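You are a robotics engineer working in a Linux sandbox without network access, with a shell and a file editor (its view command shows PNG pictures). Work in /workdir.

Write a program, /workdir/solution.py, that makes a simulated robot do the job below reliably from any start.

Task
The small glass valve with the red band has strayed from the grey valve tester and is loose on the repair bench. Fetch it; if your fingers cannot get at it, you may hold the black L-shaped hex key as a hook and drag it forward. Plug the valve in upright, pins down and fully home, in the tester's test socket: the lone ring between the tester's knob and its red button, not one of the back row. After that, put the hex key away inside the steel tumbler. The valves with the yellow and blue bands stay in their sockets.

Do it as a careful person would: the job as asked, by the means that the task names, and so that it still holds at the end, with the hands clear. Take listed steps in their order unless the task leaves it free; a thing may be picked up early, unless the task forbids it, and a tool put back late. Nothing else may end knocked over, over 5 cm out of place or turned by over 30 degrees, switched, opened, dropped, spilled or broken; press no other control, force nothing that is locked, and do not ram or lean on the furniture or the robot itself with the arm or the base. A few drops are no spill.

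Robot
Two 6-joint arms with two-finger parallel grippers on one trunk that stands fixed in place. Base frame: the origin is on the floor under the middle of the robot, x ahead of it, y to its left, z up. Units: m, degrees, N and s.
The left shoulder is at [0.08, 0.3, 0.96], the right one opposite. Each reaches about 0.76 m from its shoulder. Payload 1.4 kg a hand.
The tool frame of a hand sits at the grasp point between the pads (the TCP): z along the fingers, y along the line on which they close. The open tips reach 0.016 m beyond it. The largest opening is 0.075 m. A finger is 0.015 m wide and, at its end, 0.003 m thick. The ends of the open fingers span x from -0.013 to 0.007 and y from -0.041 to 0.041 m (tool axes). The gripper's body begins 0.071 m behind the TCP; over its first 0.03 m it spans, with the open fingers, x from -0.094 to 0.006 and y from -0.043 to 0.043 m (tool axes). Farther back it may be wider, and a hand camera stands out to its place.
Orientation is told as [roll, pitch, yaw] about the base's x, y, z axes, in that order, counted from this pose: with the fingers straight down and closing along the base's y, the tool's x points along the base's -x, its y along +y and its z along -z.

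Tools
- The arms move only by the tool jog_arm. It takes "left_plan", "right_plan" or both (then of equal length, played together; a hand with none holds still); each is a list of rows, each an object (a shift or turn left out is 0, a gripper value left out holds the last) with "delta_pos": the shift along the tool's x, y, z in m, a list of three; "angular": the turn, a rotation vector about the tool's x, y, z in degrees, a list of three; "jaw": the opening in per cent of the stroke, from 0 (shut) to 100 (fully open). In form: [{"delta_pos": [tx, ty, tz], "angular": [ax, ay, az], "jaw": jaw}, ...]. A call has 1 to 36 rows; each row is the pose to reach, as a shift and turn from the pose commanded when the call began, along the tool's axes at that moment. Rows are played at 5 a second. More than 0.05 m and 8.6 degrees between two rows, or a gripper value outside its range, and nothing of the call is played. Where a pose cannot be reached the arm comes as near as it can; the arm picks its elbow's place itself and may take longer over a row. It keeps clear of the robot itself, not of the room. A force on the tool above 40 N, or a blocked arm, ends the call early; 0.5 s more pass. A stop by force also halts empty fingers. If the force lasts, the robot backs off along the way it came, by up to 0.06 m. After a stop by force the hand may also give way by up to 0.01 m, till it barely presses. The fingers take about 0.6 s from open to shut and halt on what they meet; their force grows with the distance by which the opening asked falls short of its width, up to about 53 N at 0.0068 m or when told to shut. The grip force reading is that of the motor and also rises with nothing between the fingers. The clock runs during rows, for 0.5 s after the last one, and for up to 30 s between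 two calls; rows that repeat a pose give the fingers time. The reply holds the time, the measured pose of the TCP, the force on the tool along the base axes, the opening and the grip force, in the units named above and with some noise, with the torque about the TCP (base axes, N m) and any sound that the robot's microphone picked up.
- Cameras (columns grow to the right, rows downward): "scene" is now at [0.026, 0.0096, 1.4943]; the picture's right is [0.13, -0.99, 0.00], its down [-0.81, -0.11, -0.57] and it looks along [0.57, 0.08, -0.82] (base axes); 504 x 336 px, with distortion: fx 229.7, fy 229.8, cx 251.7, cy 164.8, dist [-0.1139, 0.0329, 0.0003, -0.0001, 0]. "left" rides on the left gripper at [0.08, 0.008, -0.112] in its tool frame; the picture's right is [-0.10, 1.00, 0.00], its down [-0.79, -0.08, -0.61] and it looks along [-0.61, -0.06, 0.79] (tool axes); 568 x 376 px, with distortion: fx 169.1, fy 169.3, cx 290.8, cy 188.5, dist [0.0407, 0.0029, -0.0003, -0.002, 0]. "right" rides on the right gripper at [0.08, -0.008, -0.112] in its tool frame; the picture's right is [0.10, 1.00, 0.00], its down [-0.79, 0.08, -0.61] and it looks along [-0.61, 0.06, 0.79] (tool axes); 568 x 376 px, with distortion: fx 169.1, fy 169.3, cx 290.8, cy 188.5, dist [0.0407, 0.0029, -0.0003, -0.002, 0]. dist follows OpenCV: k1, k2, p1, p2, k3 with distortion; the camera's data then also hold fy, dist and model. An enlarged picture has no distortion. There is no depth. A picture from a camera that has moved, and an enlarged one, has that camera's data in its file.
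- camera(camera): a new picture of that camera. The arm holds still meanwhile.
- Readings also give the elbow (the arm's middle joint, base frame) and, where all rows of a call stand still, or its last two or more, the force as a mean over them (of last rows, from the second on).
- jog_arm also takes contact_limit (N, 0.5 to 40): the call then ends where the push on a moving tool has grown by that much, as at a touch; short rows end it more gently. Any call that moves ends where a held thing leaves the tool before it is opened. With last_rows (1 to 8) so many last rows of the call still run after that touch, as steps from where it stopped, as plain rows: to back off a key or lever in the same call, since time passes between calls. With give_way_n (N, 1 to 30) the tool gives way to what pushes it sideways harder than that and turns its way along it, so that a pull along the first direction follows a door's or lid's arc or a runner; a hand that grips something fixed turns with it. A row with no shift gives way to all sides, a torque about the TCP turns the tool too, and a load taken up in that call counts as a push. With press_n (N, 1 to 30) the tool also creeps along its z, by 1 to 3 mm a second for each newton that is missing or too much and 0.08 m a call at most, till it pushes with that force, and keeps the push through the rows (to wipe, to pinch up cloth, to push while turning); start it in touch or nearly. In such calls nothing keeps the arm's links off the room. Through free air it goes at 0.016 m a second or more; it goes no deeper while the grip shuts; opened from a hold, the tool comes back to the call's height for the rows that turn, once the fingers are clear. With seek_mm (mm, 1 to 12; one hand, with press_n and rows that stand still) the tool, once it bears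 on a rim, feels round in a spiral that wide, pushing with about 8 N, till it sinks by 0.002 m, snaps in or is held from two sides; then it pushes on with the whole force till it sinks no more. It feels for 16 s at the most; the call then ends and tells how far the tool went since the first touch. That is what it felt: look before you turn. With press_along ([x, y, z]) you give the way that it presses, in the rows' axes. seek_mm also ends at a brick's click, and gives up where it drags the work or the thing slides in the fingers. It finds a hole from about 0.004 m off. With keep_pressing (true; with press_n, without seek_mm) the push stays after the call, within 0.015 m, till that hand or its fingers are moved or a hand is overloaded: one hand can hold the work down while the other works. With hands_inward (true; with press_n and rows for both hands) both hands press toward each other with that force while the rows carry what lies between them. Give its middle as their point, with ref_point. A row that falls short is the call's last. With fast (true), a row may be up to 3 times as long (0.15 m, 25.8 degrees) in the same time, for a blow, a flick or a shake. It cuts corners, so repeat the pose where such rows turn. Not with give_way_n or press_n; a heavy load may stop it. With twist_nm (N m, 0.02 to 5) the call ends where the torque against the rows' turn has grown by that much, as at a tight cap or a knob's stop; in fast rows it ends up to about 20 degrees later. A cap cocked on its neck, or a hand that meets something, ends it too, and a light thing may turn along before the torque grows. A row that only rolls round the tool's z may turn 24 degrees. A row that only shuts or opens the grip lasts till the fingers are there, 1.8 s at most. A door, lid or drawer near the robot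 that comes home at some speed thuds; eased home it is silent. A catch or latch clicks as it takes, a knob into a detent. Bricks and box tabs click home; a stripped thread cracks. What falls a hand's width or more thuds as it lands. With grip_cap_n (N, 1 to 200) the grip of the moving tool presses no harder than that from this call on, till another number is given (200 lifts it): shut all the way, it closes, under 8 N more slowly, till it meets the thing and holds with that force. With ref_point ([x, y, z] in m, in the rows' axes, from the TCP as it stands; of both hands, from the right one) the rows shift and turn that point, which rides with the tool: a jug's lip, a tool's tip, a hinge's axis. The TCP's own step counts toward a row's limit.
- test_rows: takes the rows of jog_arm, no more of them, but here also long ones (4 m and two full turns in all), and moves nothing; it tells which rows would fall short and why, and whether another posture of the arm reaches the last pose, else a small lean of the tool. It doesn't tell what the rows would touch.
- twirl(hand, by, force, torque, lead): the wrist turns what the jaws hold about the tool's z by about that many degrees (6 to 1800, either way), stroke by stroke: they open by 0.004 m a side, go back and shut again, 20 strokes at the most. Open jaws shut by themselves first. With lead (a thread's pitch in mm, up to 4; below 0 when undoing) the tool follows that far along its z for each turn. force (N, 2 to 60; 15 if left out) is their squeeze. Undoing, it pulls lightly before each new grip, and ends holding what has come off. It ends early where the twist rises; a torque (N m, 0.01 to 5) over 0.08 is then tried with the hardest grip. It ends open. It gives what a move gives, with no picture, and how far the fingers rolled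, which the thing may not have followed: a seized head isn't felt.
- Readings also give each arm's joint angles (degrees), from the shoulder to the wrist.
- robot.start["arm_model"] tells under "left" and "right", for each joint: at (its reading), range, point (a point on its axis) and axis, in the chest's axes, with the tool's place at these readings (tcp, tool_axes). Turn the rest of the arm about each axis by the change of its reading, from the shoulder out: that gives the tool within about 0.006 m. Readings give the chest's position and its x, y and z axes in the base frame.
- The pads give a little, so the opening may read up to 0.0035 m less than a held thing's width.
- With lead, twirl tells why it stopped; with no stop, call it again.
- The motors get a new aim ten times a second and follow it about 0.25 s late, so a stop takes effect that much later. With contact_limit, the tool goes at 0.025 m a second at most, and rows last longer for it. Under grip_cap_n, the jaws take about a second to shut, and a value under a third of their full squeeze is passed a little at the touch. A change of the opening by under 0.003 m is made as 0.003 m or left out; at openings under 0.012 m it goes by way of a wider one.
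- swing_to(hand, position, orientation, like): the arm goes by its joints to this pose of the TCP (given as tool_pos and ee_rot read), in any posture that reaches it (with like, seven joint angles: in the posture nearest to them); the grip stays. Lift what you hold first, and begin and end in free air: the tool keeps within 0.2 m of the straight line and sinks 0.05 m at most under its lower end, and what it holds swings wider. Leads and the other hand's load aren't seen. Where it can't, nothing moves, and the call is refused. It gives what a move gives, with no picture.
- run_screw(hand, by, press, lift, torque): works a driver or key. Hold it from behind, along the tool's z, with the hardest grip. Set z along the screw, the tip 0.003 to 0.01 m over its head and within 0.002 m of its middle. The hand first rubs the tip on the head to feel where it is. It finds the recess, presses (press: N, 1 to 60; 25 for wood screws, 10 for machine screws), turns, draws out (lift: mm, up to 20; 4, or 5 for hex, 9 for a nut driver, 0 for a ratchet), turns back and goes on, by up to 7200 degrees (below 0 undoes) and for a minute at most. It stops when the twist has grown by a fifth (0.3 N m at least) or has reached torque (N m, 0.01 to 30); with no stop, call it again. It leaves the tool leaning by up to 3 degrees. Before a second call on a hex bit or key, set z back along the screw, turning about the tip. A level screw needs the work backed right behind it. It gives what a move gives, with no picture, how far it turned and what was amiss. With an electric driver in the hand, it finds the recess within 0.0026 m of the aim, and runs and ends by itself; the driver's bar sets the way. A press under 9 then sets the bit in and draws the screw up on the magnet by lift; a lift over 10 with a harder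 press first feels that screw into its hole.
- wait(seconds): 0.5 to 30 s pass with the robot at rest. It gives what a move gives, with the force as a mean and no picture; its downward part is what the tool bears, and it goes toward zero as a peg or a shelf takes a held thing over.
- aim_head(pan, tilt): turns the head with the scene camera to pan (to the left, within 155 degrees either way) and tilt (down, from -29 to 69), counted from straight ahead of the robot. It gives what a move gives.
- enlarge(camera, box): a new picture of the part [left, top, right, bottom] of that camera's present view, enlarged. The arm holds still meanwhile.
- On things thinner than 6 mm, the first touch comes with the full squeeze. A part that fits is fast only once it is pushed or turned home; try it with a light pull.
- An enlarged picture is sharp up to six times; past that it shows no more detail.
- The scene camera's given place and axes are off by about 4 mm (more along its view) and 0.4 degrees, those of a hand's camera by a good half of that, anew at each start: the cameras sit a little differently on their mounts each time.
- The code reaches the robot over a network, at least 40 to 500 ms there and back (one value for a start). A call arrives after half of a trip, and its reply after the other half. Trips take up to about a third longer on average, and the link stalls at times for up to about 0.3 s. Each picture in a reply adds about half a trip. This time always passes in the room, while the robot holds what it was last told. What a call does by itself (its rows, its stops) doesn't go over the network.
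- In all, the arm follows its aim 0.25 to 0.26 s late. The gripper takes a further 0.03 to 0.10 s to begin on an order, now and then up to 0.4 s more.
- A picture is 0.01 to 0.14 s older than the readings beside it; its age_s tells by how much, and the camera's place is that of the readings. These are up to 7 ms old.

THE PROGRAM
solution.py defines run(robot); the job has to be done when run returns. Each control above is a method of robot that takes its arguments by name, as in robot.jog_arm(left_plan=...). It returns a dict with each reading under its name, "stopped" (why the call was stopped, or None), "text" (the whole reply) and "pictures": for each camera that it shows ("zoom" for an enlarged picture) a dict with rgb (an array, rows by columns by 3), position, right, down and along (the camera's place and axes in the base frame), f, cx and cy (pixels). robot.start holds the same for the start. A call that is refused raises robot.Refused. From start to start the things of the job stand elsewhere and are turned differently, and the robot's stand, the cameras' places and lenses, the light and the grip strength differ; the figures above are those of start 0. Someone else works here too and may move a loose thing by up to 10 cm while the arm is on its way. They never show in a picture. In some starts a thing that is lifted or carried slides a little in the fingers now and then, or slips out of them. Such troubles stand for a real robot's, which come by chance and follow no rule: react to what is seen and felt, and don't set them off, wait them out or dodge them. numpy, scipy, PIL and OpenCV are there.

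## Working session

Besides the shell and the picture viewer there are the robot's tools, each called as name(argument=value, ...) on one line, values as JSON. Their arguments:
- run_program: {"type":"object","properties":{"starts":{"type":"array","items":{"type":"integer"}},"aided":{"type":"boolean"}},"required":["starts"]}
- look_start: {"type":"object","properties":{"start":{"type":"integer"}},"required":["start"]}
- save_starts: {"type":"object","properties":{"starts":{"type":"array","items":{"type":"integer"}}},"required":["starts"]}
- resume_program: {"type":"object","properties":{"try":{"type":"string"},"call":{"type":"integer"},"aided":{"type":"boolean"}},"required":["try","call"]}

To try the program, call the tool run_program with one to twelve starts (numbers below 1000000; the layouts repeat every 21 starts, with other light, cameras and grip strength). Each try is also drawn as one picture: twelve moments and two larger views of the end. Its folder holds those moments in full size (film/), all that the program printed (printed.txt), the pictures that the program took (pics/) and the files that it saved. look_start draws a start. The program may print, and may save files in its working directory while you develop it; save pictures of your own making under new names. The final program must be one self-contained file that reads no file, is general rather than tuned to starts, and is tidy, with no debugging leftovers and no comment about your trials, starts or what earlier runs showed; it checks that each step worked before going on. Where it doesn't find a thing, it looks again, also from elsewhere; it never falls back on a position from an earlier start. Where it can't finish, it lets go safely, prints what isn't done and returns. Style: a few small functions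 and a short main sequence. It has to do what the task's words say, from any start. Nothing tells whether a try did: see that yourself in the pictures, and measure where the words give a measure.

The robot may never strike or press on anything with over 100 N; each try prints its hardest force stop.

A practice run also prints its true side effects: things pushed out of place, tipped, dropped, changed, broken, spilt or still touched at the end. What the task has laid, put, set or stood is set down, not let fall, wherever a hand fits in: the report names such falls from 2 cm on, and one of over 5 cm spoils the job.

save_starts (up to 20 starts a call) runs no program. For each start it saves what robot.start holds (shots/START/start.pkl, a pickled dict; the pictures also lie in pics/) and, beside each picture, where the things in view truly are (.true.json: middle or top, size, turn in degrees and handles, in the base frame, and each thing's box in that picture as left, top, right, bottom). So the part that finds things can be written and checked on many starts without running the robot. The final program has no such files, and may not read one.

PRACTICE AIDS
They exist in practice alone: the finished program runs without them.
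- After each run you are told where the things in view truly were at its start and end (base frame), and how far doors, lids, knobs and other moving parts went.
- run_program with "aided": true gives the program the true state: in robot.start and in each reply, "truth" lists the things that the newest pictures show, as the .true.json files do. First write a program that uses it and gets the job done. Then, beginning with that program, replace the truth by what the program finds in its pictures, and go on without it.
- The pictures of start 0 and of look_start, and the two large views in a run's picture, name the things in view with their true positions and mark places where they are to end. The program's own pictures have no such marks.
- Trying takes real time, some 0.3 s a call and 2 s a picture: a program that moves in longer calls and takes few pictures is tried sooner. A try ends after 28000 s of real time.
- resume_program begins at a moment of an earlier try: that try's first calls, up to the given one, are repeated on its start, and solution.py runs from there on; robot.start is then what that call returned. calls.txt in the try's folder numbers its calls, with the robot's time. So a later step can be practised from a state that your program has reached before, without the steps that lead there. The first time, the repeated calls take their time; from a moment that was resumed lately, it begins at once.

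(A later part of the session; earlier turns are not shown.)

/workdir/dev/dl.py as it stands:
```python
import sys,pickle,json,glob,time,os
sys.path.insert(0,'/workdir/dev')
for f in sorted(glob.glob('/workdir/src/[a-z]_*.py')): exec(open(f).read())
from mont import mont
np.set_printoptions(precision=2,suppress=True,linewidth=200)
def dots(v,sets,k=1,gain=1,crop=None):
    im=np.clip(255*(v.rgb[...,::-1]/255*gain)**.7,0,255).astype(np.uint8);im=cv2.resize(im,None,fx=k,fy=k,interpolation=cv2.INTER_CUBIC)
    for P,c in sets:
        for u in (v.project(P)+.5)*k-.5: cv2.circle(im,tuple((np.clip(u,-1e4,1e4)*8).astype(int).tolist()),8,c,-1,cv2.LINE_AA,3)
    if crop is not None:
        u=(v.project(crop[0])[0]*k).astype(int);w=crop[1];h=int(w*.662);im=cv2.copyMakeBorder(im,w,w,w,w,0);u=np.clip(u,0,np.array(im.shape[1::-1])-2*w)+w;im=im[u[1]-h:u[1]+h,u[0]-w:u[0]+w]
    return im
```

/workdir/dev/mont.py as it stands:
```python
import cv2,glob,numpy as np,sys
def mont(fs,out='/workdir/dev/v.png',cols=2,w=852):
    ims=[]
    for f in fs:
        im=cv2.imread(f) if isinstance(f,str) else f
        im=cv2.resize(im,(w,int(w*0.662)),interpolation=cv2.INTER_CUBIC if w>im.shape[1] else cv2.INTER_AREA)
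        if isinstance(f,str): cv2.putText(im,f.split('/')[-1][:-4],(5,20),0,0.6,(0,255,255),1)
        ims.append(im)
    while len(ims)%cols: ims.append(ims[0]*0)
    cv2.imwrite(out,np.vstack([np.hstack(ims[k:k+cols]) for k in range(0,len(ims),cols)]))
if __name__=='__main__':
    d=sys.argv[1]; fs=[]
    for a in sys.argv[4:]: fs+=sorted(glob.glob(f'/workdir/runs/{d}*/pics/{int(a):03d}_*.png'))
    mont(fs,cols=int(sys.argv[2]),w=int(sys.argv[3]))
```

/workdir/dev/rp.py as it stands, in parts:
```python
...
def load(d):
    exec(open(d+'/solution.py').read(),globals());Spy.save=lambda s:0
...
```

```bash
cd /workdir && cat src/f_things.py src/g_job.py; cat dev/z1.py; cat dev/hook.py dev/x0.py
```

```text
# ---------------------------------------------------------------- how the things are handled

@dataclass
class Thing:
    name: str
    spot: object                    # finds its pose in a view
    confirm: object                 # checks that pose from the hand, just before the grasp
    body: np.ndarray                # points that outline it
    spins: np.ndarray               # turns that leave it looking the same
    holds: Choices                  # tool poses in its frame
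    rests: Choices                  # where it may be put down between two holds
    gape: float                     # the jaws' opening on the way to it
    width: tuple                    # between these readings the jaws hold it


def the_valve():
    lean, depth = grid(np.arange(25, 100, 4), [0, 0.009]).T
    holds = pointing(0.043 * Z, 0, lean) @ pose(shift=np.outer(-depth, Z))
    rests = pose(shift=[[-0.035, 0.135, 0], [-0.035, 0.045, 0], [0.045, 0.125, 0], [0.045, 0.045, 0]])
    return Thing("valve", spot_valve, confirm_valve, np.array([0 * Z, 0.066 * Z]), about(Z, np.arange(0, 360, 6)),
                 Choices(holds, -60 * depth - np.abs(lean - 45) / 25), Choices(rests, np.zeros(len(rests))), 0.055, (0.015, 0.025))


def the_key():
    """Pinched near the tip of its long arm, with the fingers slanting toward the bend, it can be
    turned on end. Pinched elsewhere, it can at least be laid down in a better place."""
    pinches = np.r_[grid([KEY_LONG - 0.01], [0], [0], [0, 10, 20, 30]),
                    grid([0.02, KEY_LONG / 2, KEY_LONG - 0.02], [0], [0, 180], [-40, -20, 0]),
                    grid([0], [0.02], [90, 270], [-40, -20, 0])]
    along, across, heading, slant = np.repeat(pinches, 6, axis=0).T
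    flip, tilt = np.tile(grid([0, 180], [-12, 0, 12]), (len(pinches), 1)).T
    hands = about(X, tilt) @ pointing([0, 0, 0], 0, -slant)
    corners = place(hands, finger_points(0)[0, [0, 2]])
    lowest = corners[np.arange(len(hands)), np.argmin(corners[..., 2], axis=1)]
    holds = (inverse(lying([0, 0, 0], 0)) @ pose(np.outer(heading, Z), np.c_[along, across, 0 * along])
             @ about(X, flip) @ pose(shift=-KEY_HALF * Z - lowest) @ hands)
    merits = -100 * across - np.abs(tilt) / 6
    y, turn, flip = grid(np.arange(-0.15, 0.3, 0.1), np.arange(0, 360, 30), [0, 180]).T
    rests = lying(np.outer(y, Y) + [-0.11, 0, BENCH + KEY_HALF], turn, flip) @ pose(shift=-KEY_BODY.max(0) / 2)
    return Thing("key", spot_key, confirm_key, KEY_BODY, np.eye(4)[None], Choices(holds, merits),
                 Choices(rests, np.zeros(len(rests))), 0.021, (0.002, 0.008))


def inside(tumbler):
    """Poses of the key on end in the tumbler, with its bend just over the floor."""
    spin, tilt, height = grid(np.arange(0, 360, 10), [-12, 0, 12], [0.005, 0.01, 0.015]).T
    middles = tumbler[:3, 3] * [1, 1, 0] + np.outer(TUMBLER_FLOOR + height, Z)
    poses = pose(np.outer(spin, Z), middles) @ about(Y, tilt) @ pose(shift=-KEY_SHORT / 2 * Y)
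    return Choices(poses, -np.abs(tilt) / 24 - 200 * height)


VALVE, KEY = the_valve(), the_key()
SEATED = pose(shift=-0.005 * Z)     # the valve, fully home in the test socket


# ---------------------------------------------------------------- the robot at the bench

def park(arm):
    """Fold the arm up, out of the scene camera's view."""
    side, pan = (1 if arm.side == "left" else -1), arm.robot.start["head pan, tilt"][0]
    joints = np.array([arm.chain.leftward * side * max(side * pan + 60, 30), -30, 120, 30, 90, 0])
    if np.abs(joints - arm.commanded).max() > 1:
        travel(arm, joints)


def find_tester(robot):
    """The tester's pose in the base frame."""
    camera, (pan, tilt) = Camera(robot, "scene", camera_pose), robot.start["head pan, tilt"]
    for turn, nod in ((0, 0), (15, -8), (-15, -8), (45, 0), (-45, 0)):
        if turn:
            robot.aim_head(pan=pan + turn, tilt=tilt + nod)
        rough = guess_tester(camera.look())
        if rough is not None:
            tester = locate_tester(camera.zoom(place(rough, 0.05 * X[None])[0], 0.46), rough)
            if tester is not None:
                return tester
    raise Trouble("the tester is not in sight")


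def calibrate(arm):
    """Learn the arm's errors from several views of the tester."""
    joints, good = lookouts(arm), 0
    marks = np.array([middle for middle, _ in MARKS.values()])
    for lookout in spread_out(joints[in_sight(arm, joints, marks).sum(-1) >= 4], 14):
        travel(arm, lookout)
        arm.look()
        good += len(arm.marks_seen) >= 3
        if good == 6:
            arm.calibrated = True
            return
    raise Trouble(f"the {arm.side} hand's camera does not find the tester")


class Workplace:
    """The calibrated arms, the scene camera and the tumbler that stands in the way."""

    def __init__(self, robot):
        self.robot, arms = robot, [Arm(robot, side) for side in ("left", "right")]
        for arm in arms:
            arm.go(arm.chain.solve(pose(shift=0.16 * Z) @ arm.tool(), arm.joints)[0])
            park(arm)
        base = inverse(find_tester(robot))
        self.scene = Camera(robot, "scene", lambda picture: base @ camera_pose(picture))
        for arm in arms:
            arm.base = base
        self.arms = [arm for arm in arms if len(lookouts(arm)) > 50]
        self.fittings = list(FITTINGS)
        self.tumbler = self.find("tumbler", spot_tumbler)

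    def blocks(self):
        tumbler = block(self.tumbler[:2, 3], radius=TUMBLER_RADIUS, top=TUMBLER_RIM, hollow=TUMBLER_BORE)
        return [*self.fittings, tumbler]

    def get_ready(self, arm):
        for other in self.arms:
            if other is not arm:
                park(other)
        if not arm.calibrated:
            calibrate(arm)

    def scene_views(self):
        for arm in self.arms:
            park(arm)
        self.scene.look()
        for y in (0.24, -0.14, 0.44, -0.36):
            yield self.scene, self.scene.zoom(np.array([0, y, BENCH]), 0.52)

    def hand_views(self):
        for arm in self.arms:
            self.get_ready(arm)
            for lookout in survey(arm, 8):
                travel(arm, lookout)
                yield arm.camera, arm.look()

    def find(self, name, spot):
        for views in (self.scene_views(), self.hand_views()):
            for camera, view in views:
                at = spot(camera, view)
                if at is not None:
                    return at
        raise Trouble(f"the {name} is nowhere to be seen")


# ---------------------------------------------------------------- picking up and putting down

def check_grip(arm):
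    if not arm.thing.width[0] < arm.opening < arm.thing.width[1]:
        raise Trouble(f"the {arm.thing.name} is not in the fingers")


def grasp(arm, thing, tool, hold):
    joints = arm.reach(tool)
    if size(gap(arm.tool(), tool)[:3]) > 0.08:
        travel(arm, joints - 5 * SHOULDER_DOWN)
    arm.go(joints - 5 * SHOULDER_DOWN)
    if place(tool, finger_points(0)[0])[:, 2].min() < BENCH + 0.001:
        arm.touch(joints)
    else:
        arm.settle(joints - 2 * SHOULDER_DOWN)
        arm.lower(joints)
    arm.set_jaws(0)
    off = gap(np.eye(4), inverse(tool) @ arm.tool())       # the jaws themselves centre the thing
    arm.thing, arm.hold = thing, hold @ pose(off[4] * Y, off[:3] * [1, 0, 1])
    check_grip(arm)
    arm.lift(6)
    check_grip(arm)


def release(arm):
    gape, arm.thing = arm.thing.gape, None
    arm.set_jaws(gape)
    arm.lift(8)


def put_down(work, arm, places):
    joints = arm.reach(best_tool(arm, arm.thing, places, arm.hold, work.blocks()))
    travel(arm, joints - 3 * SHOULDER_DOWN, work.blocks())
    arm.touch(joints)
    release(arm)


def fetch(work, thing, targets):
    """Get a thing into a hand that can take it to one of the targets; returns that arm."""
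    at = work.find(thing.name, thing.spot)
    for _ in range(10):
        arm, hold, rest = plan(work.arms, thing, at, targets, work.blocks())
        planned_blind = not arm.calibrated
        work.get_ready(arm)
        if planned_blind:
            continue
        arm.set_jaws(thing.gape)
        travel(arm, arm.reach(best_tool(arm, thing, Choices.only(at), hold, work.blocks())) - 5 * SHOULDER_DOWN)
        arm.look()
        planned, at = at, thing.confirm(arm, at)
        if at is None:
            at = work.find(thing.name, thing.spot)
            work.get_ready(arm)
        if size(place(at, thing.body) - place(planned, thing.body)).max() < 0.012:
            grasp(arm, thing, best_tool(arm, thing, Choices.only(at), hold, work.blocks()), hold)
            if rest is None:
                return arm
            put_down(work, arm, Choices.only(rest))
            at = work.find(thing.name, thing.spot)
    raise Trouble(f"the {thing.name} could not be picked up")


# ---------------------------------------------------------------- the job

def measure_valve(work, arm, expected, doubt):
    """The valve's pose at the socket, from the hand's camera and the scene camera together."""
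    arm.look()
    work.scene.look()
    views = [arm.correct(arm.camera.zoom(0.02 * Z, 0.15)), work.scene.zoom(0.02 * Z, 0.15)]
    valve, shares = trace_band([on_socket(view) for view in views], expected, doubt)
    if shares.max() < 0.5:
        raise Trouble("the valve is not seen at the socket")
    return valve


def line_up(work, arm):
    """Hold the valve upright just over the socket; returns the tool's pose for it to be home."""
    for _ in range(4):
        home = best_tool(arm, VALVE, Choices.only(SEATED), arm.hold, work.blocks())
        arm.settle(arm.reach(pose(shift=0.02 * Z) @ home))
        check_grip(arm)
        upright, expected = home @ inverse(arm.hold), arm.held()
        valve = measure_valve(work, arm, expected, [1, 3, 0.01, 0.004, 0.002, 0.004])
        arm.hold = inverse(valve) @ arm.tool()
        if size(place(valve, VALVE.body) - place(expected, VALVE.body)).max() < 0.0025:
            break
    return upright @ arm.hold


def push_home(arm, home):
    """Set the valve on the socket and push ever harder, till it has snapped in and a bit more."""
    arm.sounds = ""
    outward = unit((home[:3, 3] - arm.shoulder()) * [1, 1, 0])      # a sinking hand drifts inward
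    arm.touch(arm.reach(pose(shift=0.007 * Z + 0.001 * outward) @ home))
    if arm.held()[2, 3] < -0.002:   # it sank unresisted, so the pins have yet to find their holes
        arm.settle(arm.reach(pose(shift=0.002 * Z) @ home))
    for force in (14, 20, 25, 30, 36):
        snapped = "snap" in arm.sounds
        arm.push(arm.reach(home), force)
        if snapped:
            break
    arm.swing(arm.joints)
    return "snap" in arm.sounds


def plug_valve(work):
    arm = fetch(work, VALVE, Choices.only(SEATED))
    over = best_tool(arm, VALVE, Choices.only(pose(shift=0.025 * Z)), arm.hold, work.blocks())
    travel(arm, arm.reach(over), work.blocks())
    for _ in range(6):
        home = line_up(work, arm)
        if push_home(arm, home):
            break
        arm.lift(3)
    else:
        raise Trouble("the valve does not snap into the socket")
    seated = home @ inverse(arm.hold)
    release(arm)
    valve = measure_valve(work, arm, seated, [2, 2, 0.01, 0.0005, 0.0005, 0.004])
    if valve[2, 3] > SEATED[2, 3] + 0.003:
        raise Trouble("the valve does not sit fully home")
    work.fittings.append(block((0, 0), radius=0.013, top=0.062))


def tumbler_has_moved(work):
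    """Look at the tumbler once more; it is taken to be where it was unless it shows elsewhere."""
    work.scene.look()
    known, seen = work.tumbler, spot_tumbler(work.scene, work.scene.zoom(work.tumbler[:3, 3], 0.45))
    work.tumbler = known if seen is None else seen
    return size(gap(known, work.tumbler)[:3]) > 0.008


def stow_key(work):
    arm = fetch(work, KEY, inside(work.tumbler))
    for _ in range(4):
        joints = arm.reach(best_tool(arm, KEY, inside(work.tumbler), arm.hold, work.blocks()))
        travel(arm, joints - 12 * SHOULDER_DOWN, work.blocks())
        arm.settle(joints - 12 * SHOULDER_DOWN)
        check_grip(arm)
        if tumbler_has_moved(work):
            continue
        arm.lower(joints)
        if not tumbler_has_moved(work):
            break
        arm.lift(12)
    else:
        raise Trouble("the tumbler does not stay in place")
    check_grip(arm)
    release(arm)
    for camera, view in work.scene_views():
        if spot_key(camera, view) is not None:
            raise Trouble("the key lies on the bench")


def let_go(work):
    """After a mishap, set down what a hand still holds and take the hands out of the way."""
    for arm in work.arms:
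        if arm.thing:
            arm.thing.holds.shun(arm.hold)
            with suppress(Trouble):
                check_grip(arm)
                put_down(work, arm, arm.thing.rests)
        if arm.thing:
            release(arm)
        park(arm)


def persist(step, work):
    for _ in range(6):
        try:
            return step(work)
        except (Trouble, work.robot.Refused) as trouble:
            print(f"A try went wrong: {trouble}.")
            let_go(work)
    raise Trouble("every try went wrong")


def run(robot):
    steps = {plug_valve: "plugging the valve in", stow_key: "putting the key away"}
    try:
        work = Workplace(robot)
        for step in list(steps):
            persist(step, work)
            del steps[step]
    except (Trouble, robot.Refused) as trouble:
        print(f"Not done: {' and '.join(steps.values())}, as {trouble}.")
# practice only: lose the valve at some share of its way to the socket
_go=Arm.go;_done=[]
def _slip_go(arm,*st,pace=.04):
    if arm.thing is VALVE and len(st)==3 and not _done:
        _done.append(1);f=[0,.3,.55,.8,1,.15][int(arm.robot.start['left_joint angles'][1]*10+arm.robot.start['pictures']['scene']['f']*10)%6];print('drop at',f)
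        _go(arm,*([st[0]+f*(st[1]-st[0])] if f else [arm.commanded]))
        arm.set_jaws(.03);arm.set_jaws(0)
    _go(arm,*st,pace=pace)
Arm.go=_slip_go
def stow_key(work): pass

# ---- dev only
import pickle, time
np.set_printoptions(precision=2,suppress=True,linewidth=220)
class Spy:
    def __init__(s,r): s.r=r;s.log=[];s.start=r.start;s.Refused=r.Refused;s.notes=[];s.truth=r.start.get('truth')
    def __getattr__(s,n):
        def f(**k):
            r=getattr(s.r,n)(**k);s.log.append((n,k,r));s.last=r
            if r.get('truth'): s.truth=r['truth']
            return r
        return f
    def keep(s,tag,**k): s.notes.append((tag,len(s.log),k))
    def save(s): pickle.dump((s.start,s.log,s.notes),open('log.pkl','wb'))
experiment=main=run
def run(robot):
    spy=Spy(robot)
    try: experiment(spy)
    finally: spy.save()
```

```bash
cd /workdir && cat dev/rp.py; cat dev/t7.py; ls runs | tail -12; for s in 0 8 1 3; do cat runs/029_start$s/printed.txt | head -10; done
```

```text
# replay a logged run with the current src, printing diagnostics: rp.py RUNGLOB [-q]
exec(open('/workdir/dev/dl.py').read())
import builtins
QUIET=()
class End(BaseException): pass
class Replay:
    class Refused(Exception): pass
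    def __init__(s,d):
        s.start,s.log,_=pickle.load(open(d+'/log.pkl','rb'));s.i=0;s.truth={};s.dir=d
        al=[t for r in [s.start]+[l[2] for l in s.log] for t in r.get('truth') or []]
        g=lambda n:next((np.array(t['centre']) for t in al if t['name']==n),None)
        so,kn=g('valve tester test socket'),g('heater voltage knob')
        v0=next(t for t in al if t['name']=='banded valve' and t['centre'][2]<.86);s.S=pose(v0['yaw']*Z,v0['centre'])@pose(shift=[-.074,-.26,.037]) if so is None or kn is None else pose(np.round((bearing(kn-so)-90)/5)*5*Z,[so[0],so[1],.89])
        s.eat(s.start)
    def eat(s,r):
        for t in r.get('truth') or []:
            c=place(inverse(s.S),np.array([t['centre']]))[0]
            n={'banded valve':'valve','hex key':'key','steel tumbler':'tumbler'}.get(t['name'])
            if n is None or(n=='valve' and abs(c[0]-.115)<.002 and abs(c[2]-.028)<.002 and min(abs(c[1]-.07),abs(c[1]-.02))<.002):continue
            s.truth[n]=(c,t,s.i)
    def tr(s,n):
        if n not in s.truth: return '?'
        c,t,i=s.truth[n];return f"{(c*1e3).round().astype(int)} yaw{t['yaw']:.0f} tilt{t['tilt']}"+('' if i==s.i else f'@{i}')
    def __getattr__(s,n):
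        def f(**k):
            if s.i>=len(s.log): raise End('log over')
            m,kk,r=s.log[s.i]
            if m!=n: raise End(f'diverged at {s.i+1}: {n} vs {m}')
            s.i+=1;old=dict(s.truth);s.eat(r);s.last=r
            for q in old:
                if size(old[q][0]-s.truth[q][0])>.004 and q+'MOVE' not in QUIET: say('  moved',q,s.tr(q))
            if r.get('stopped') or r.get('heard'): say('!',(r.get('stopped') or '')[:50],r.get('heard'))
            return r
        return f
def say(*a):
    if LOUD: builtins.print(R.i,*a)
def wrap(name,after,obj=None):
    f=getattr(obj,name) if obj else globals()[name]
    def g(*a,**k):
        r=f(*a,**k);after(r,*a,**k);return r
    if obj: setattr(obj,name,g)
    else: globals()[name]=g
    return g
mm=lambda v:(np.asarray(v)*1e3).round(1)
mid=lambda th,at:place(at,{'valve':np.array([[0,0,.033]]),'key':np.array([[0,.0155,.045]])}[th])[0]
def instrument():
    wrap('calibrate',lambda r,a:say('cal',a.side,r,a.errors[:9].round(1),mm(a.errors[9:12]).round()))
    wrap('likeliest_key',lambda r,v:say('key %.2f'%r[1],mm(mid('key',r[0])).round(),R.tr('key')) if r[1]>.6 and v.lens[0,0]>300 else 0)
    wrap('likeliest_tumbler',lambda r,v:say('tum %.2f'%r[1],mm(r[0][:2,3]).round(),R.tr('tumbler')) if r[1]>.45 else 0)
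    wrap('likeliest_body',lambda r,v:say('body %.2f'%r[1],mm(mid('valve',r[0])),R.tr('valve')) if r[1]>.5 else 0)
    wrap('fit_valve',lambda r,v,sp,l:say('band %.2f'%r[1],mm(mid('valve',r[0])),r[0][:3,2].round(1),R.tr('valve') if r[1]>.5 else ''))
    for T in(VALVE,KEY): wrap('confirm',lambda r,a,at,T=T:say('confirm',T.name,None if r is None else mm(mid(T.name,r))),T)
    wrap('plan',lambda r,arms,th,*a:say('plan',th.name,r[0].side,'hold',int(np.argmin(size((th.holds.poses-r[1]).reshape(-1,16)))),None if r[2] is None else mm(r[2][:2,3])))
    wrap('check_grip',lambda r,a:say('grip %.1f'%(a.opening*1e3),mm(mid(a.thing.name,a.tool()@inverse(a.hold)))))
    wrap('measure_valve',lambda v,w,a,e,*_:say('measured',mm(mid('valve',v)),np.degrees(v[:2,2]).round(1),'exp',mm(mid('valve',e)),R.tr('valve')))
    wrap('push',lambda r,a,q,f:say('push',f,mm((a.tool()@inverse(a.hold))[:3,3])),Arm)
    wrap('touch',lambda r,a,q:say('touch',mm(gap(a.tool(q),a.tool())[:3]),'tips',mm(place(a.tool(),finger_points(a.opening)[0])[:,2].min()-BENCH)),Arm)
def load(d):
    exec(open(d+'/solution.py').read(),globals());Spy.save=lambda s:0
def replay(d,loud=True):
    global R,LOUD
    R=Replay(d);LOUD=loud;builtins.print('==',d.split('/')[-1],len(R.log),'calls')
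    try: run(R)
    except End as e: builtins.print('END',e)
    except Exception as e: builtins.print('TROUBLE',e)
if __name__=='__main__':
    for d in sorted(glob.glob(f'/workdir/runs/{sys.argv[1]}')):
        load(d);instrument();replay(d)
exec(open('/workdir/dev/dl.py').read())
class R: pass
def layout(s):
    T={}
    for c in ['scene','left','right']:
        for t in json.load(open(f'/workdir/shots/{s}/pics/000_{c}.true.json'))['things']:
            if t['name']!='banded valve' or t['centre'][2]<.9: T[t['name']]=t
    V=T['banded valve'];S=pose(V['yaw']*Z,V['centre'])@pose(shift=[-.074,-.26,.037])
    r=R();r.start=pickle.load(open(f'/workdir/shots/{s}/start.pkl','rb'))
    arms=[Arm(r,x) for x in('left','right')]
    for a in arms:a.base=inverse(S)
    return r,arms,T,S
if __name__=='__main__':
  for s in [int(x) for x in sys.argv[1:]]:
    r,arms,T,S=layout(s);I=inverse(S)
    tum=pose(shift=place(I,np.array([T['steel tumbler']['centre']]))[0]*[1,1,0]+TUMBLER_RIM*Z) if 'steel tumbler' in T else pose(shift=[-.1,-.15,TUMBLER_RIM])
    blocks=FITTINGS+[block(tum[:2,3],radius=TUMBLER_RADIUS,top=TUMBLER_RIM,hollow=.031)]
    marks=np.array([m for m,_ in MARKS.values()]);t=time.time();L=[lookouts(a) for a in arms]
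    n=[int((in_sight(a,l,marks).sum(-1)>=4).sum()) for a,l in zip(arms,L)];print(s,'lookouts',[len(l) for l in L],n,'%.1f'%(time.time()-t))
    def show(thing,at,tg):
        t=time.time()
        try:
            a,h,rest=plan(arms,thing,at,tg,blocks)
            g=best_tool(a,thing,Choices.only(at),h,blocks);e=best_tool(a,thing,tg if rest is None else Choices.only(rest),h,blocks)
            lean=lambda g:np.degrees(np.arccos(-g[2,2]))
            print('  ',thing.name,a.side,'rest',None if rest is None else rest[:2,3],'pick %.0f %.1f'%(lean(g),rate(a,g[None],thing.gape,blocks)[0]),a.reach(g).round(),'put %.0f %.1f z%.0f'%(lean(e),rate(a,e[None],thing.gape,blocks)[0],(e@inverse(h))[2,3]*1e3),a.reach(e).round(),'%.1fs'%(time.time()-t))
            if rest is not None: show(thing,rest,tg)
        except Trouble as e: print('  ',e)
    show(VALVE,pose(shift=[.074,.26,BENCH]),Choices.only(SEATED))
    if 'hex key' in T:
        p=r.start['pictures']['scene'];k=T['hex key'];c=place(I,np.array([k['centre']]))[0];c[2]=BENCH+KEY_HALF
        hd=place(I,np.array(k['handles']))[0]
        y=k['yaw']-T['banded valve']['yaw'];d=about(Z,y)[:3,0]
        show(KEY,lying(c,y,0)@pose(shift=-KEY_BODY.max(0)/2),inside(tum))
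028_start22
028_start31
028_start34
028_start35
028_start38
028_start39
029_start0
029_start1
029_start13
029_start3
029_start4
029_start8
drop at 0.8
A try went wrong: the valve is not in the fingers.
A try went wrong: no hand gets at the valve.
A try went wrong: no hand gets at the valve.
A try went wrong: no hand gets at the valve.
A try went wrong: no hand gets at the valve.
A try went wrong: no hand gets at the valve.
Not done: plugging the valve in and putting the key away, as every try went wrong.
drop at 0.8
A try went wrong: the valve is not in the fingers.
A try went wrong: no hand gets at the valve.
A try went wrong: no hand gets at the valve.
A try went wrong: no hand gets at the valve.
A try went wrong: no hand gets at the valve.
A try went wrong: no hand gets at the valve.
Not done: plugging the valve in and putting the key away, as every try went wrong.
drop at 0.3
A try went wrong: the valve is not in the fingers.
A try went wrong: no hand gets at the valve.
A try went wrong: no hand gets at the valve.
A try went wrong: no hand gets at the valve.
A try went wrong: no hand gets at the valve.
A try went wrong: no hand gets at the valve.
Not done: plugging the valve in and putting the key away, as every try went wrong.
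drop at 0.3
A try went wrong: the valve is not in the fingers.
A try went wrong: no hand gets at the valve.
A try went wrong: no hand gets at the valve.
A try went wrong: no hand gets at the valve.
A try went wrong: no hand gets at the valve.
A try went wrong: no hand gets at the valve.
Not done: plugging the valve in and putting the key away, as every try went wrong.
```

```bash
cd /workdir && cat dev/vw.py dev/res.py dev/r0.py dev/lv.py; ls runs/029_start0 runs/029_start0/film; wc -l runs/029_start0/calls.txt
```

```text
# walk(run): every picture of a logged run as (call, cam, View, truth dict, arm), with the current src
exec(open('/workdir/dev/dl.py').read())
class _R: pass
def truth_frame(start,log):
    al=[t for r in [start]+[l[2] for l in log] for t in r.get('truth') or []]
    g=lambda n:next((np.array(t['centre']) for t in al if t['name']==n),None)
    so,kn=g('valve tester test socket'),g('heater voltage knob')
    if so is None or kn is None:
        v0=next(t for t in al if t['name']=='banded valve' and t['centre'][2]<.86);return pose(v0['yaw']*Z,v0['centre'])@pose(shift=[-.074,-.26,.037])
    return pose(np.round((bearing(kn-so)-90)/5)*5*Z,[so[0],so[1],.89])
def eat(S,r,truth,i):
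    for t in r.get('truth') or []:
        c=place(inverse(S),np.array([t['centre']]))[0]
        n={'banded valve':'valve','hex key':'key','steel tumbler':'tumbler'}.get(t['name'])
        if n is None or(n=='valve' and abs(c[0]-.115)<.002 and abs(c[2]-.028)<.002 and min(abs(c[1]-.07),abs(c[1]-.02))<.002):continue
        truth[n]=(c,dict(t,yaw=t['yaw']-bearing(S[:3,0])),i)
def walk(d,state=None):
    d=glob.glob(f'/workdir/runs/*{d}')[0] if '/' not in d else d
    start,log,_=pickle.load(open(d+'/log.pkl','rb'));r=_R();r.start=start
    if state: r.start,A,base,S=pickle.load(open(f'/workdir/dev/{state}.pkl','rb'))
    else: S=truth_frame(start,log);base=None
    arms={s:Arm(r,s) for s in('left','right')};truth={};eat(S,start,truth,0)
    if state:
        for s,a in arms.items(): a.base=base;a.__dict__.update(A.get(s,{}))
    for i,(n,k,rep) in enumerate(log):
        eat(S,rep,truth,i+1)
        if n not in('camera','enlarge'):
            for a in arms.values(): a.read(rep)
            continue
        cam=k['camera'];p=rep['pictures'][cam if n=='camera' else 'zoom'];tag=cam+('*' if n=='enlarge' else '')
        if cam=='scene':
            if base is None:
                if n=='camera': rough=guess_tester(View(p,camera_pose(p)));continue
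                T=locate_tester(View(p,camera_pose(p)),rough)
                if T is None: continue
                base=inverse(T)
                for a in arms.values(): a.base=base
            yield i+1,tag,View(p,base@camera_pose(p)),dict(truth),None
        else:
            a=arms[cam];v=View(p,a.camera.locate(p))
            yield i+1,tag,(a.correct(v) if n=='camera' or size(v.on_level([252,168],0)[0])<.08 else v),dict(truth),a
mm=lambda v:(np.asarray(v)*1e3).round(1)
# state_at(run,call,name): pickles start + calibrated arms for a resumed experiment
exec(open('/workdir/dev/vw.py').read())
if __name__=='__main__':
    d=glob.glob(f'/workdir/runs/*{sys.argv[1]}')[0];call=int(sys.argv[2]);start,log,_=pickle.load(open(d+'/log.pkl','rb'));A={};base=None
    for i,tag,v,tr,a in walk(d):
        if i>call: break
        if a: A[a.side]=dict(errors=a.errors.copy(),spread=a.spread.copy(),base=a.base,calibrated=True);base=a.base
    pickle.dump((start,A,base,truth_frame(start,log)),open(f'/workdir/dev/{sys.argv[3]}.pkl','wb'));print(list(A),log[call-1][0])
mm=lambda v:(np.asarray(v)*1e3).round(1)
def resume(robot,name):
    global S,SPY
    now=robot.start;robot.start,A,base,S=pickle.load(open(f'/workdir/dev/{name}.pkl','rb'));SPY=robot
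    arms={s:Arm(robot,s) for s in('left','right')}
    for s,a in arms.items():
        a.base=base;a.__dict__.update(A.get(s,{}));a.read(now);a.commanded=a.joints
    return arms,Camera(robot,'scene',lambda p:base@camera_pose(p))
def true(name='banded valve'):
    for t in SPY.truth or []:
        c=place(inverse(S),np.array([t['centre']]))[0]
        if t['name']==name and not(abs(c[0]-.115)<.002 and abs(c[2]-.028)<.002): return c,t['tilt'],t['yaw']
    return np.full(3,np.nan),None,None
K=np.array([80,80,80,10,10,10.])
def load(arm,joints):
    return -np.degrees(np.degrees(linearised(lambda q:arm.tool(q)[...,2,3],joints)[1][0])/K)
# lv.py RUN cols width calls... : montage of logged pictures (calls may be RUNGLOB:call)
import sys,pickle,glob,cv2,numpy as np
from mont import mont
L={};ims=[];run=sys.argv[1]
for a in sys.argv[4:]:
    if ':' in a: run,a=a.split(':')
    if run not in L: L[run]=pickle.load(open(glob.glob(f'/workdir/runs/*{run}*/log.pkl')[0],'rb'))[1]
    p=L[run][int(a)-1][2].get('pictures') or {}
    for n,q in p.items():
        im=(255*(q['rgb'][...,::-1]/255)**.7).astype(np.uint8);cv2.putText(im,f'{run}:{a} {n}',(5,18),0,.55,(0,255,255),1);ims.append(im)
mont(ims,cols=int(sys.argv[2]),w=int(sys.argv[3]))
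runs/029_start0:
calls.txt
film
film.png
log.pkl
pics
printed.txt
solution.py

runs/029_start0/film:
00_0s.png
01_11s.png
02_12s.png
03_20s.png
04_37s.png
05_49s.png
06_62s.png
07_74s.png
08_93s.png
09_95s.png
10_99s.png
11_102s.png
62 runs/029_start0/calls.txt
```

```bash
cd /workdir && for s in 0 8 1 3; do python3 dev/rp.py "029_start$s" 2>&1 | grep -v -E "^[0-9]+ (key|tum|body) " | head -22 | cut -c1-150; done
```

```text
== 029_start0 62 calls
13 plan valve left hold 10 None
27 cal left None [-0.6 -0.9  1.5  5.3 -1.1 -2.2  0.8 -0.1  0.3] [25. -2. 10.]
27 plan valve left hold 10 None
31 confirm valve [ 74.8 259.6 -37. ]
37 grip 20.0 [ 74.8 259.7 -37. ]
38   moved valve [ 79 262   4] yaw0 tilt3
38 grip 20.0 [ 80.2 260.    5.4]
drop at 0.8
39   moved valve [26 48 63] yaw-19 tilt3
40   moved valve [-17  47  10] yaw-88 tilt90
A try went wrong: the valve is not in the fingers.
50 band 0.69 [-17.8  47.   10.4] [-1. -0. -0.] [-17  47  10] yaw-88 tilt90
A try went wrong: no hand gets at the valve.
53 band 0.69 [-17.8  46.7  10.4] [-1. -0. -0.] [-17  47  10] yaw-88 tilt90
A try went wrong: no hand gets at the valve.
56 band 0.66 [-17.8  46.8  10.4] [-1. -0. -0.] [-17  47  10] yaw-88 tilt90
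A try went wrong: no hand gets at the valve.
59 band 0.69 [-17.8  46.6  10.4] [-1.  -0.1 -0. ] [-17  47  10] yaw-88 tilt90
A try went wrong: no hand gets at the valve.
62 band 0.69 [-17.8  46.8  10.4] [-1. -0. -0.] [-17  47  10] yaw-88 tilt90
A try went wrong: no hand gets at the valve.
== 029_start8 60 calls
13 plan valve left hold 10 None
25 cal left None [ 0.5 -0.3 -1.5 -3.1  1.7 -1.  -0.1  0.6 -0.1] [-24.   4.  -2.]
25 plan valve left hold 13 None
29 confirm valve [ 75.  260.5 -37. ]
35 grip 19.9 [ 75.1 260.2 -37. ]
36   moved valve [ 80 261  10] yaw0 tilt4
36 grip 19.9 [ 80.9 261.5  10.2]
drop at 0.8
37   moved valve [29 49 81] yaw-20 tilt4
38   moved valve [53 10 10] yaw69 tilt90
A try went wrong: the valve is not in the fingers.
48 band 0.75 [15.4 24.1 10.8] [-0.9  0.4 -0. ] [53 10 10] yaw69 tilt90
A try went wrong: no hand gets at the valve.
51 band 0.75 [15.5 24.  10.8] [-0.9  0.4 -0. ] [53 10 10] yaw69 tilt90
A try went wrong: no hand gets at the valve.
54 band 0.75 [15.3 24.1 10.8] [-0.9  0.4 -0. ] [53 10 10] yaw69 tilt90
A try went wrong: no hand gets at the valve.
57 band 0.75 [15.3 24.1 10.8] [-0.9  0.4 -0. ] [53 10 10] yaw69 tilt90
A try went wrong: no hand gets at the valve.
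60 band 0.81 [15.2 23.9 10.7] [-0.9  0.3 -0. ] [53 10 10] yaw69 tilt90
A try went wrong: no hand gets at the valve.
== 029_start1 60 calls
13 plan valve left hold 10 None
25 cal left None [ 0.7 -0.3  0.3  3.9  1.5  0.5  0.3 -0.4  0. ] [13. -0.  0.]
25 plan valve left hold 10 None
29 confirm valve [ 74.7 260.1 -37. ]
35 grip 20.0 [ 74.6 260.4 -37. ]
36   moved valve [ 78 262   4] yaw0 tilt4
36 grip 20.0 [ 79.6 260.4   5.4]
drop at 0.3
37   moved valve [ 73 178  53] yaw-9 tilt6
38   moved valve [144 232 -60] yaw-21 tilt90
A try went wrong: the valve is not in the fingers.
48 band 0.69 [141.1 233.5 -59. ] [ 0.3  0.9 -0. ] [142 233 -60] yaw-21 tilt90
A try went wrong: no hand gets at the valve.
51 band 0.72 [142.5 232.6 -58.9] [0.4 0.9 0. ] [142 233 -60] yaw-21 tilt90
A try went wrong: no hand gets at the valve.
54 band 0.72 [142.6 232.5 -58.8] [0.4 0.9 0. ] [142 233 -60] yaw-21 tilt90
A try went wrong: no hand gets at the valve.
57 band 0.72 [142.4 232.6 -58.9] [0.4 0.9 0. ] [142 233 -60] yaw-21 tilt90
A try went wrong: no hand gets at the valve.
60 band 0.72 [142.3 232.6 -58.9] [ 0.4  0.9 -0. ] [142 233 -60] yaw-21 tilt90
A try went wrong: no hand gets at the valve.
== 029_start3 64 calls
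13 plan valve left hold 13 None
25 cal left None [-0.3 -0.3 -0.1  3.   0.5  2.4  0.1  0.5  0. ] [ 6. -8. -8.]
25 plan valve left hold 10 None
29 confirm valve [ 73.4 259.  -37. ]
34 grip 20.0 [ 73.4 258.9 -37. ]
35   moved valve [ 80 259   8] yaw0 tilt4
35 grip 20.0 [ 79.6 258.6   9.3]
drop at 0.3
36   moved valve [ 72 180  51] yaw-8 tilt6
37   moved valve [ 65 260 -60] yaw-180 tilt90
A try went wrong: the valve is not in the fingers.
48 band 0.69 [ 61.7 259.2 -59.1] [-0.  1. -0.] [ 65 260 -60] yaw-180 tilt90
A try went wrong: no hand gets at the valve.
52 band 0.69 [ 61.7 259.2 -59.1] [-0.  1. -0.] [ 65 260 -60] yaw-180 tilt90
A try went wrong: no hand gets at the valve.
56 band 0.69 [ 61.8 259.2 -59.1] [-0.  1. -0.] [ 65 260 -60] yaw-180 tilt90
A try went wrong: no hand gets at the valve.
60 band 0.69 [ 61.6 259.2 -59.1] [-0.  1. -0.] [ 65 260 -60] yaw-180 tilt90
A try went wrong: no hand gets at the valve.
64 band 0.69 [ 61.7 259.2 -59.1] [-0.  1. -0.] [ 65 260 -60] yaw-180 tilt90
A try went wrong: no hand gets at the valve.
```

View /workdir/runs/029_start1/film.png

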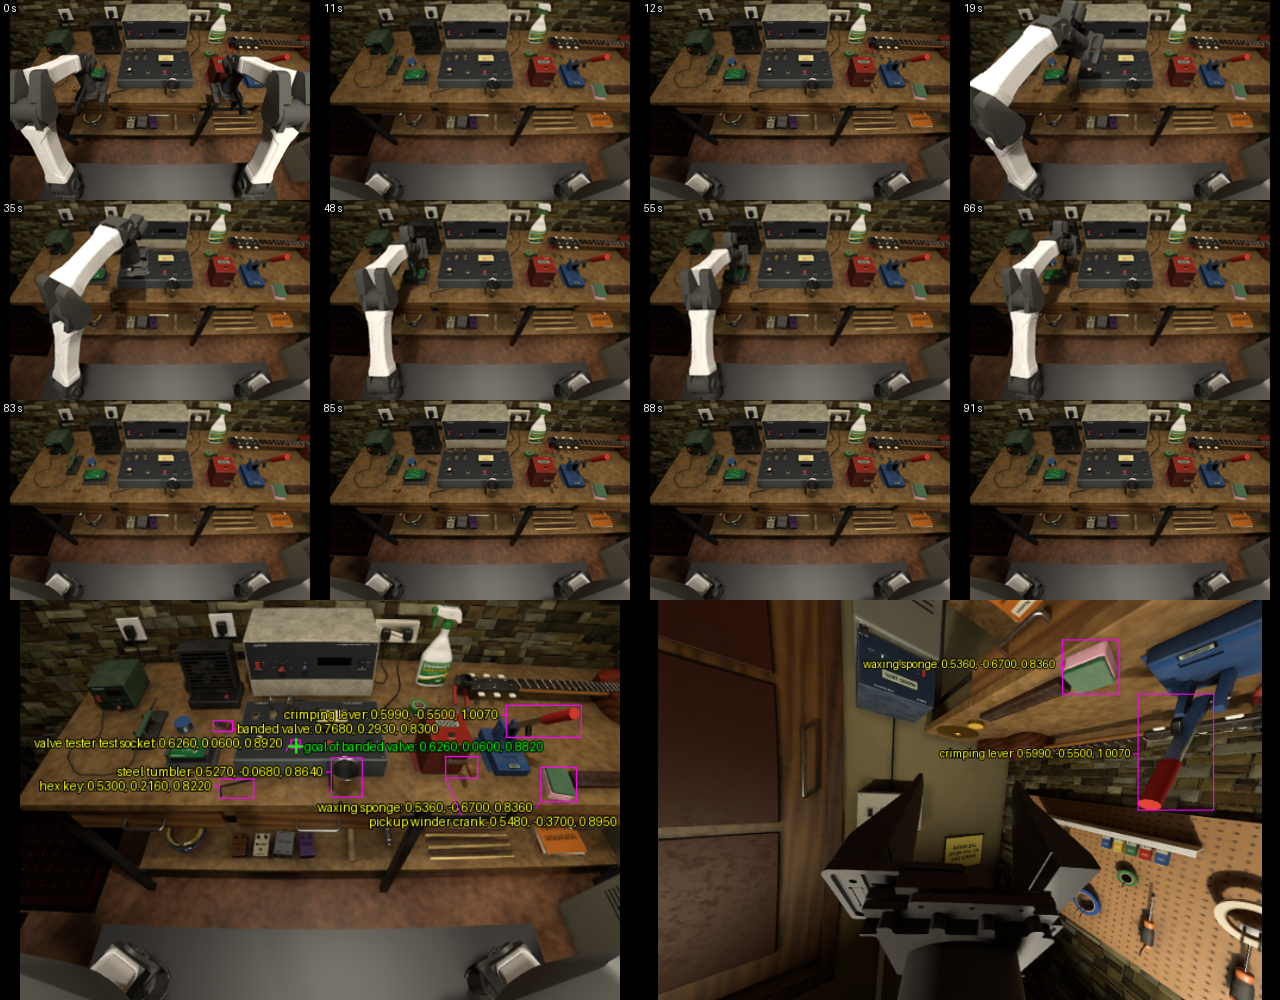

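```bash
cd /workdir && python3 dev/lv.py 029_start0 3 420 50 029_start8:48 029_start1:48 029_start3:48 029_start3:46 029_start1:46
```

```text
(no output)
```

View /workdir/dev/v.png

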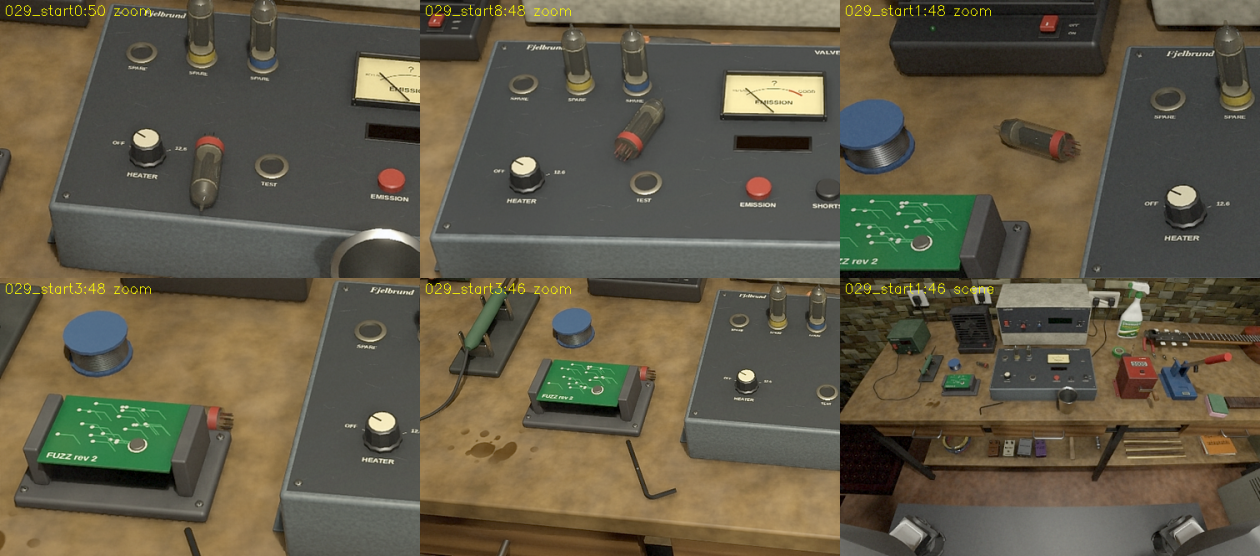

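```bash
cd /workdir && for s in 4 13; do python3 dev/rp.py "029_start$s" 2>&1 | grep -v -E "^[0-9]+ (key|tum|body) " | sed -n '8,24p' | cut -c1-150; done; cat dev/dl.py; python3 - <<'E'
import pickle
s=pickle.load(open('/workdir/shots/0/start.pkl','rb'));print(s['arm_model']['left']['range'])
E
```

```text
38 grip 18.7 [ 80.4 263.1   3.2]
drop at 0.55
39   moved valve [ 61 106  74] yaw28 tilt6
40   moved valve [ 64 106  33] yaw28 tilt3
A try went wrong: the valve is not in the fingers.
50 band 0.72 [ 64.6 106.4  33. ] [0. 0. 1.] [ 65 106  33] yaw28 tilt0
50 plan valve left hold 0 None
54 confirm valve [ 64.6 106.4  33. ]
60 grip 19.9 [ 64.5 106.3  33. ]
61   moved valve [ 65 105  70] yaw28 tilt5
61 grip 19.9 [ 65.5 106.3  70.2]
62   moved valve [ 0 -1 62] yaw22 tilt0
63   moved valve [-1 -1 52] yaw22 tilt0
64   moved valve [-1 -2 48] yaw21 tilt0
64 grip 19.9 [-0.5  0.2 46.9]
68 measured [-0.8 -1.9 48.1] [-0.4  0.2] exp [-0.5  0.2 46.9] [-1 -2 48] yaw21 tilt0
69 grip 19.9 [-0.7  0.3 46. ]
36 grip 20.0 [ 77.9 258.    6. ]
drop at 0
38   moved valve [ 80 263 -37] yaw1 tilt3
A try went wrong: the valve is not in the fingers.
49 plan valve left hold 14 None
53 confirm valve [ 80.6 261.3 -37. ]
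59 grip 20.0 [ 80.5 260.7 -37. ]
60   moved valve [ 88 264   9] yaw2 tilt4
60 grip 20.0 [ 87.6 260.1   9.9]
61   moved valve [-1  3 62] yaw-22 tilt1
62   moved valve [-1  3 53] yaw-22 tilt1
63 grip 19.8 [-0.5  0.3 49.2]
67 measured [ 1.5  4.6 49.9] [0.5 0.2] exp [-0.5  0.3 49.2] [ 1  4 50] yaw-22 tilt1
68   moved valve [-2 -1 46] yaw-22 tilt0
68 grip 19.8 [-0.9 -0.1 46.2]
72 measured [-1.  -0.5 46.2] [0.2 0.2] exp [-0.9 -0.1 46.2] [-2 -1 46] yaw-22 tilt0
75   moved valve [ 0  0 36] yaw-22 tilt0
import sys,pickle,json,glob,time,os
sys.path.insert(0,'/workdir/dev')
for f in sorted(glob.glob('/workdir/src/[a-z]_*.py')): exec(open(f).read())
from mont import mont
np.set_printoptions(precision=2,suppress=True,linewidth=200)
def dots(v,sets,k=1,gain=1,crop=None):
    im=np.clip(255*(v.rgb[...,::-1]/255*gain)**.7,0,255).astype(np.uint8);im=cv2.resize(im,None,fx=k,fy=k,interpolation=cv2.INTER_CUBIC)
    for P,c in sets:
        for u in (v.project(P)+.5)*k-.5: cv2.circle(im,tuple((np.clip(u,-1e4,1e4)*8).astype(int).tolist()),8,c,-1,cv2.LINE_AA,3)
    if crop is not None:
        u=(v.project(crop[0])[0]*k).astype(int);w=crop[1];h=int(w*.662);im=cv2.copyMakeBorder(im,w,w,w,w,0);u=np.clip(u,0,np.array(im.shape[1::-1])-2*w)+w;im=im[u[1]-h:u[1]+h,u[0]-w:u[0]+w]
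    return im
[[-148.0, 173.0], [-88.0, 118.0], [0.0, 0.0], [2.0, 175.0], [-88.0, 88.0], [2.0, 178.0], [-118.0, 118.0]]
```

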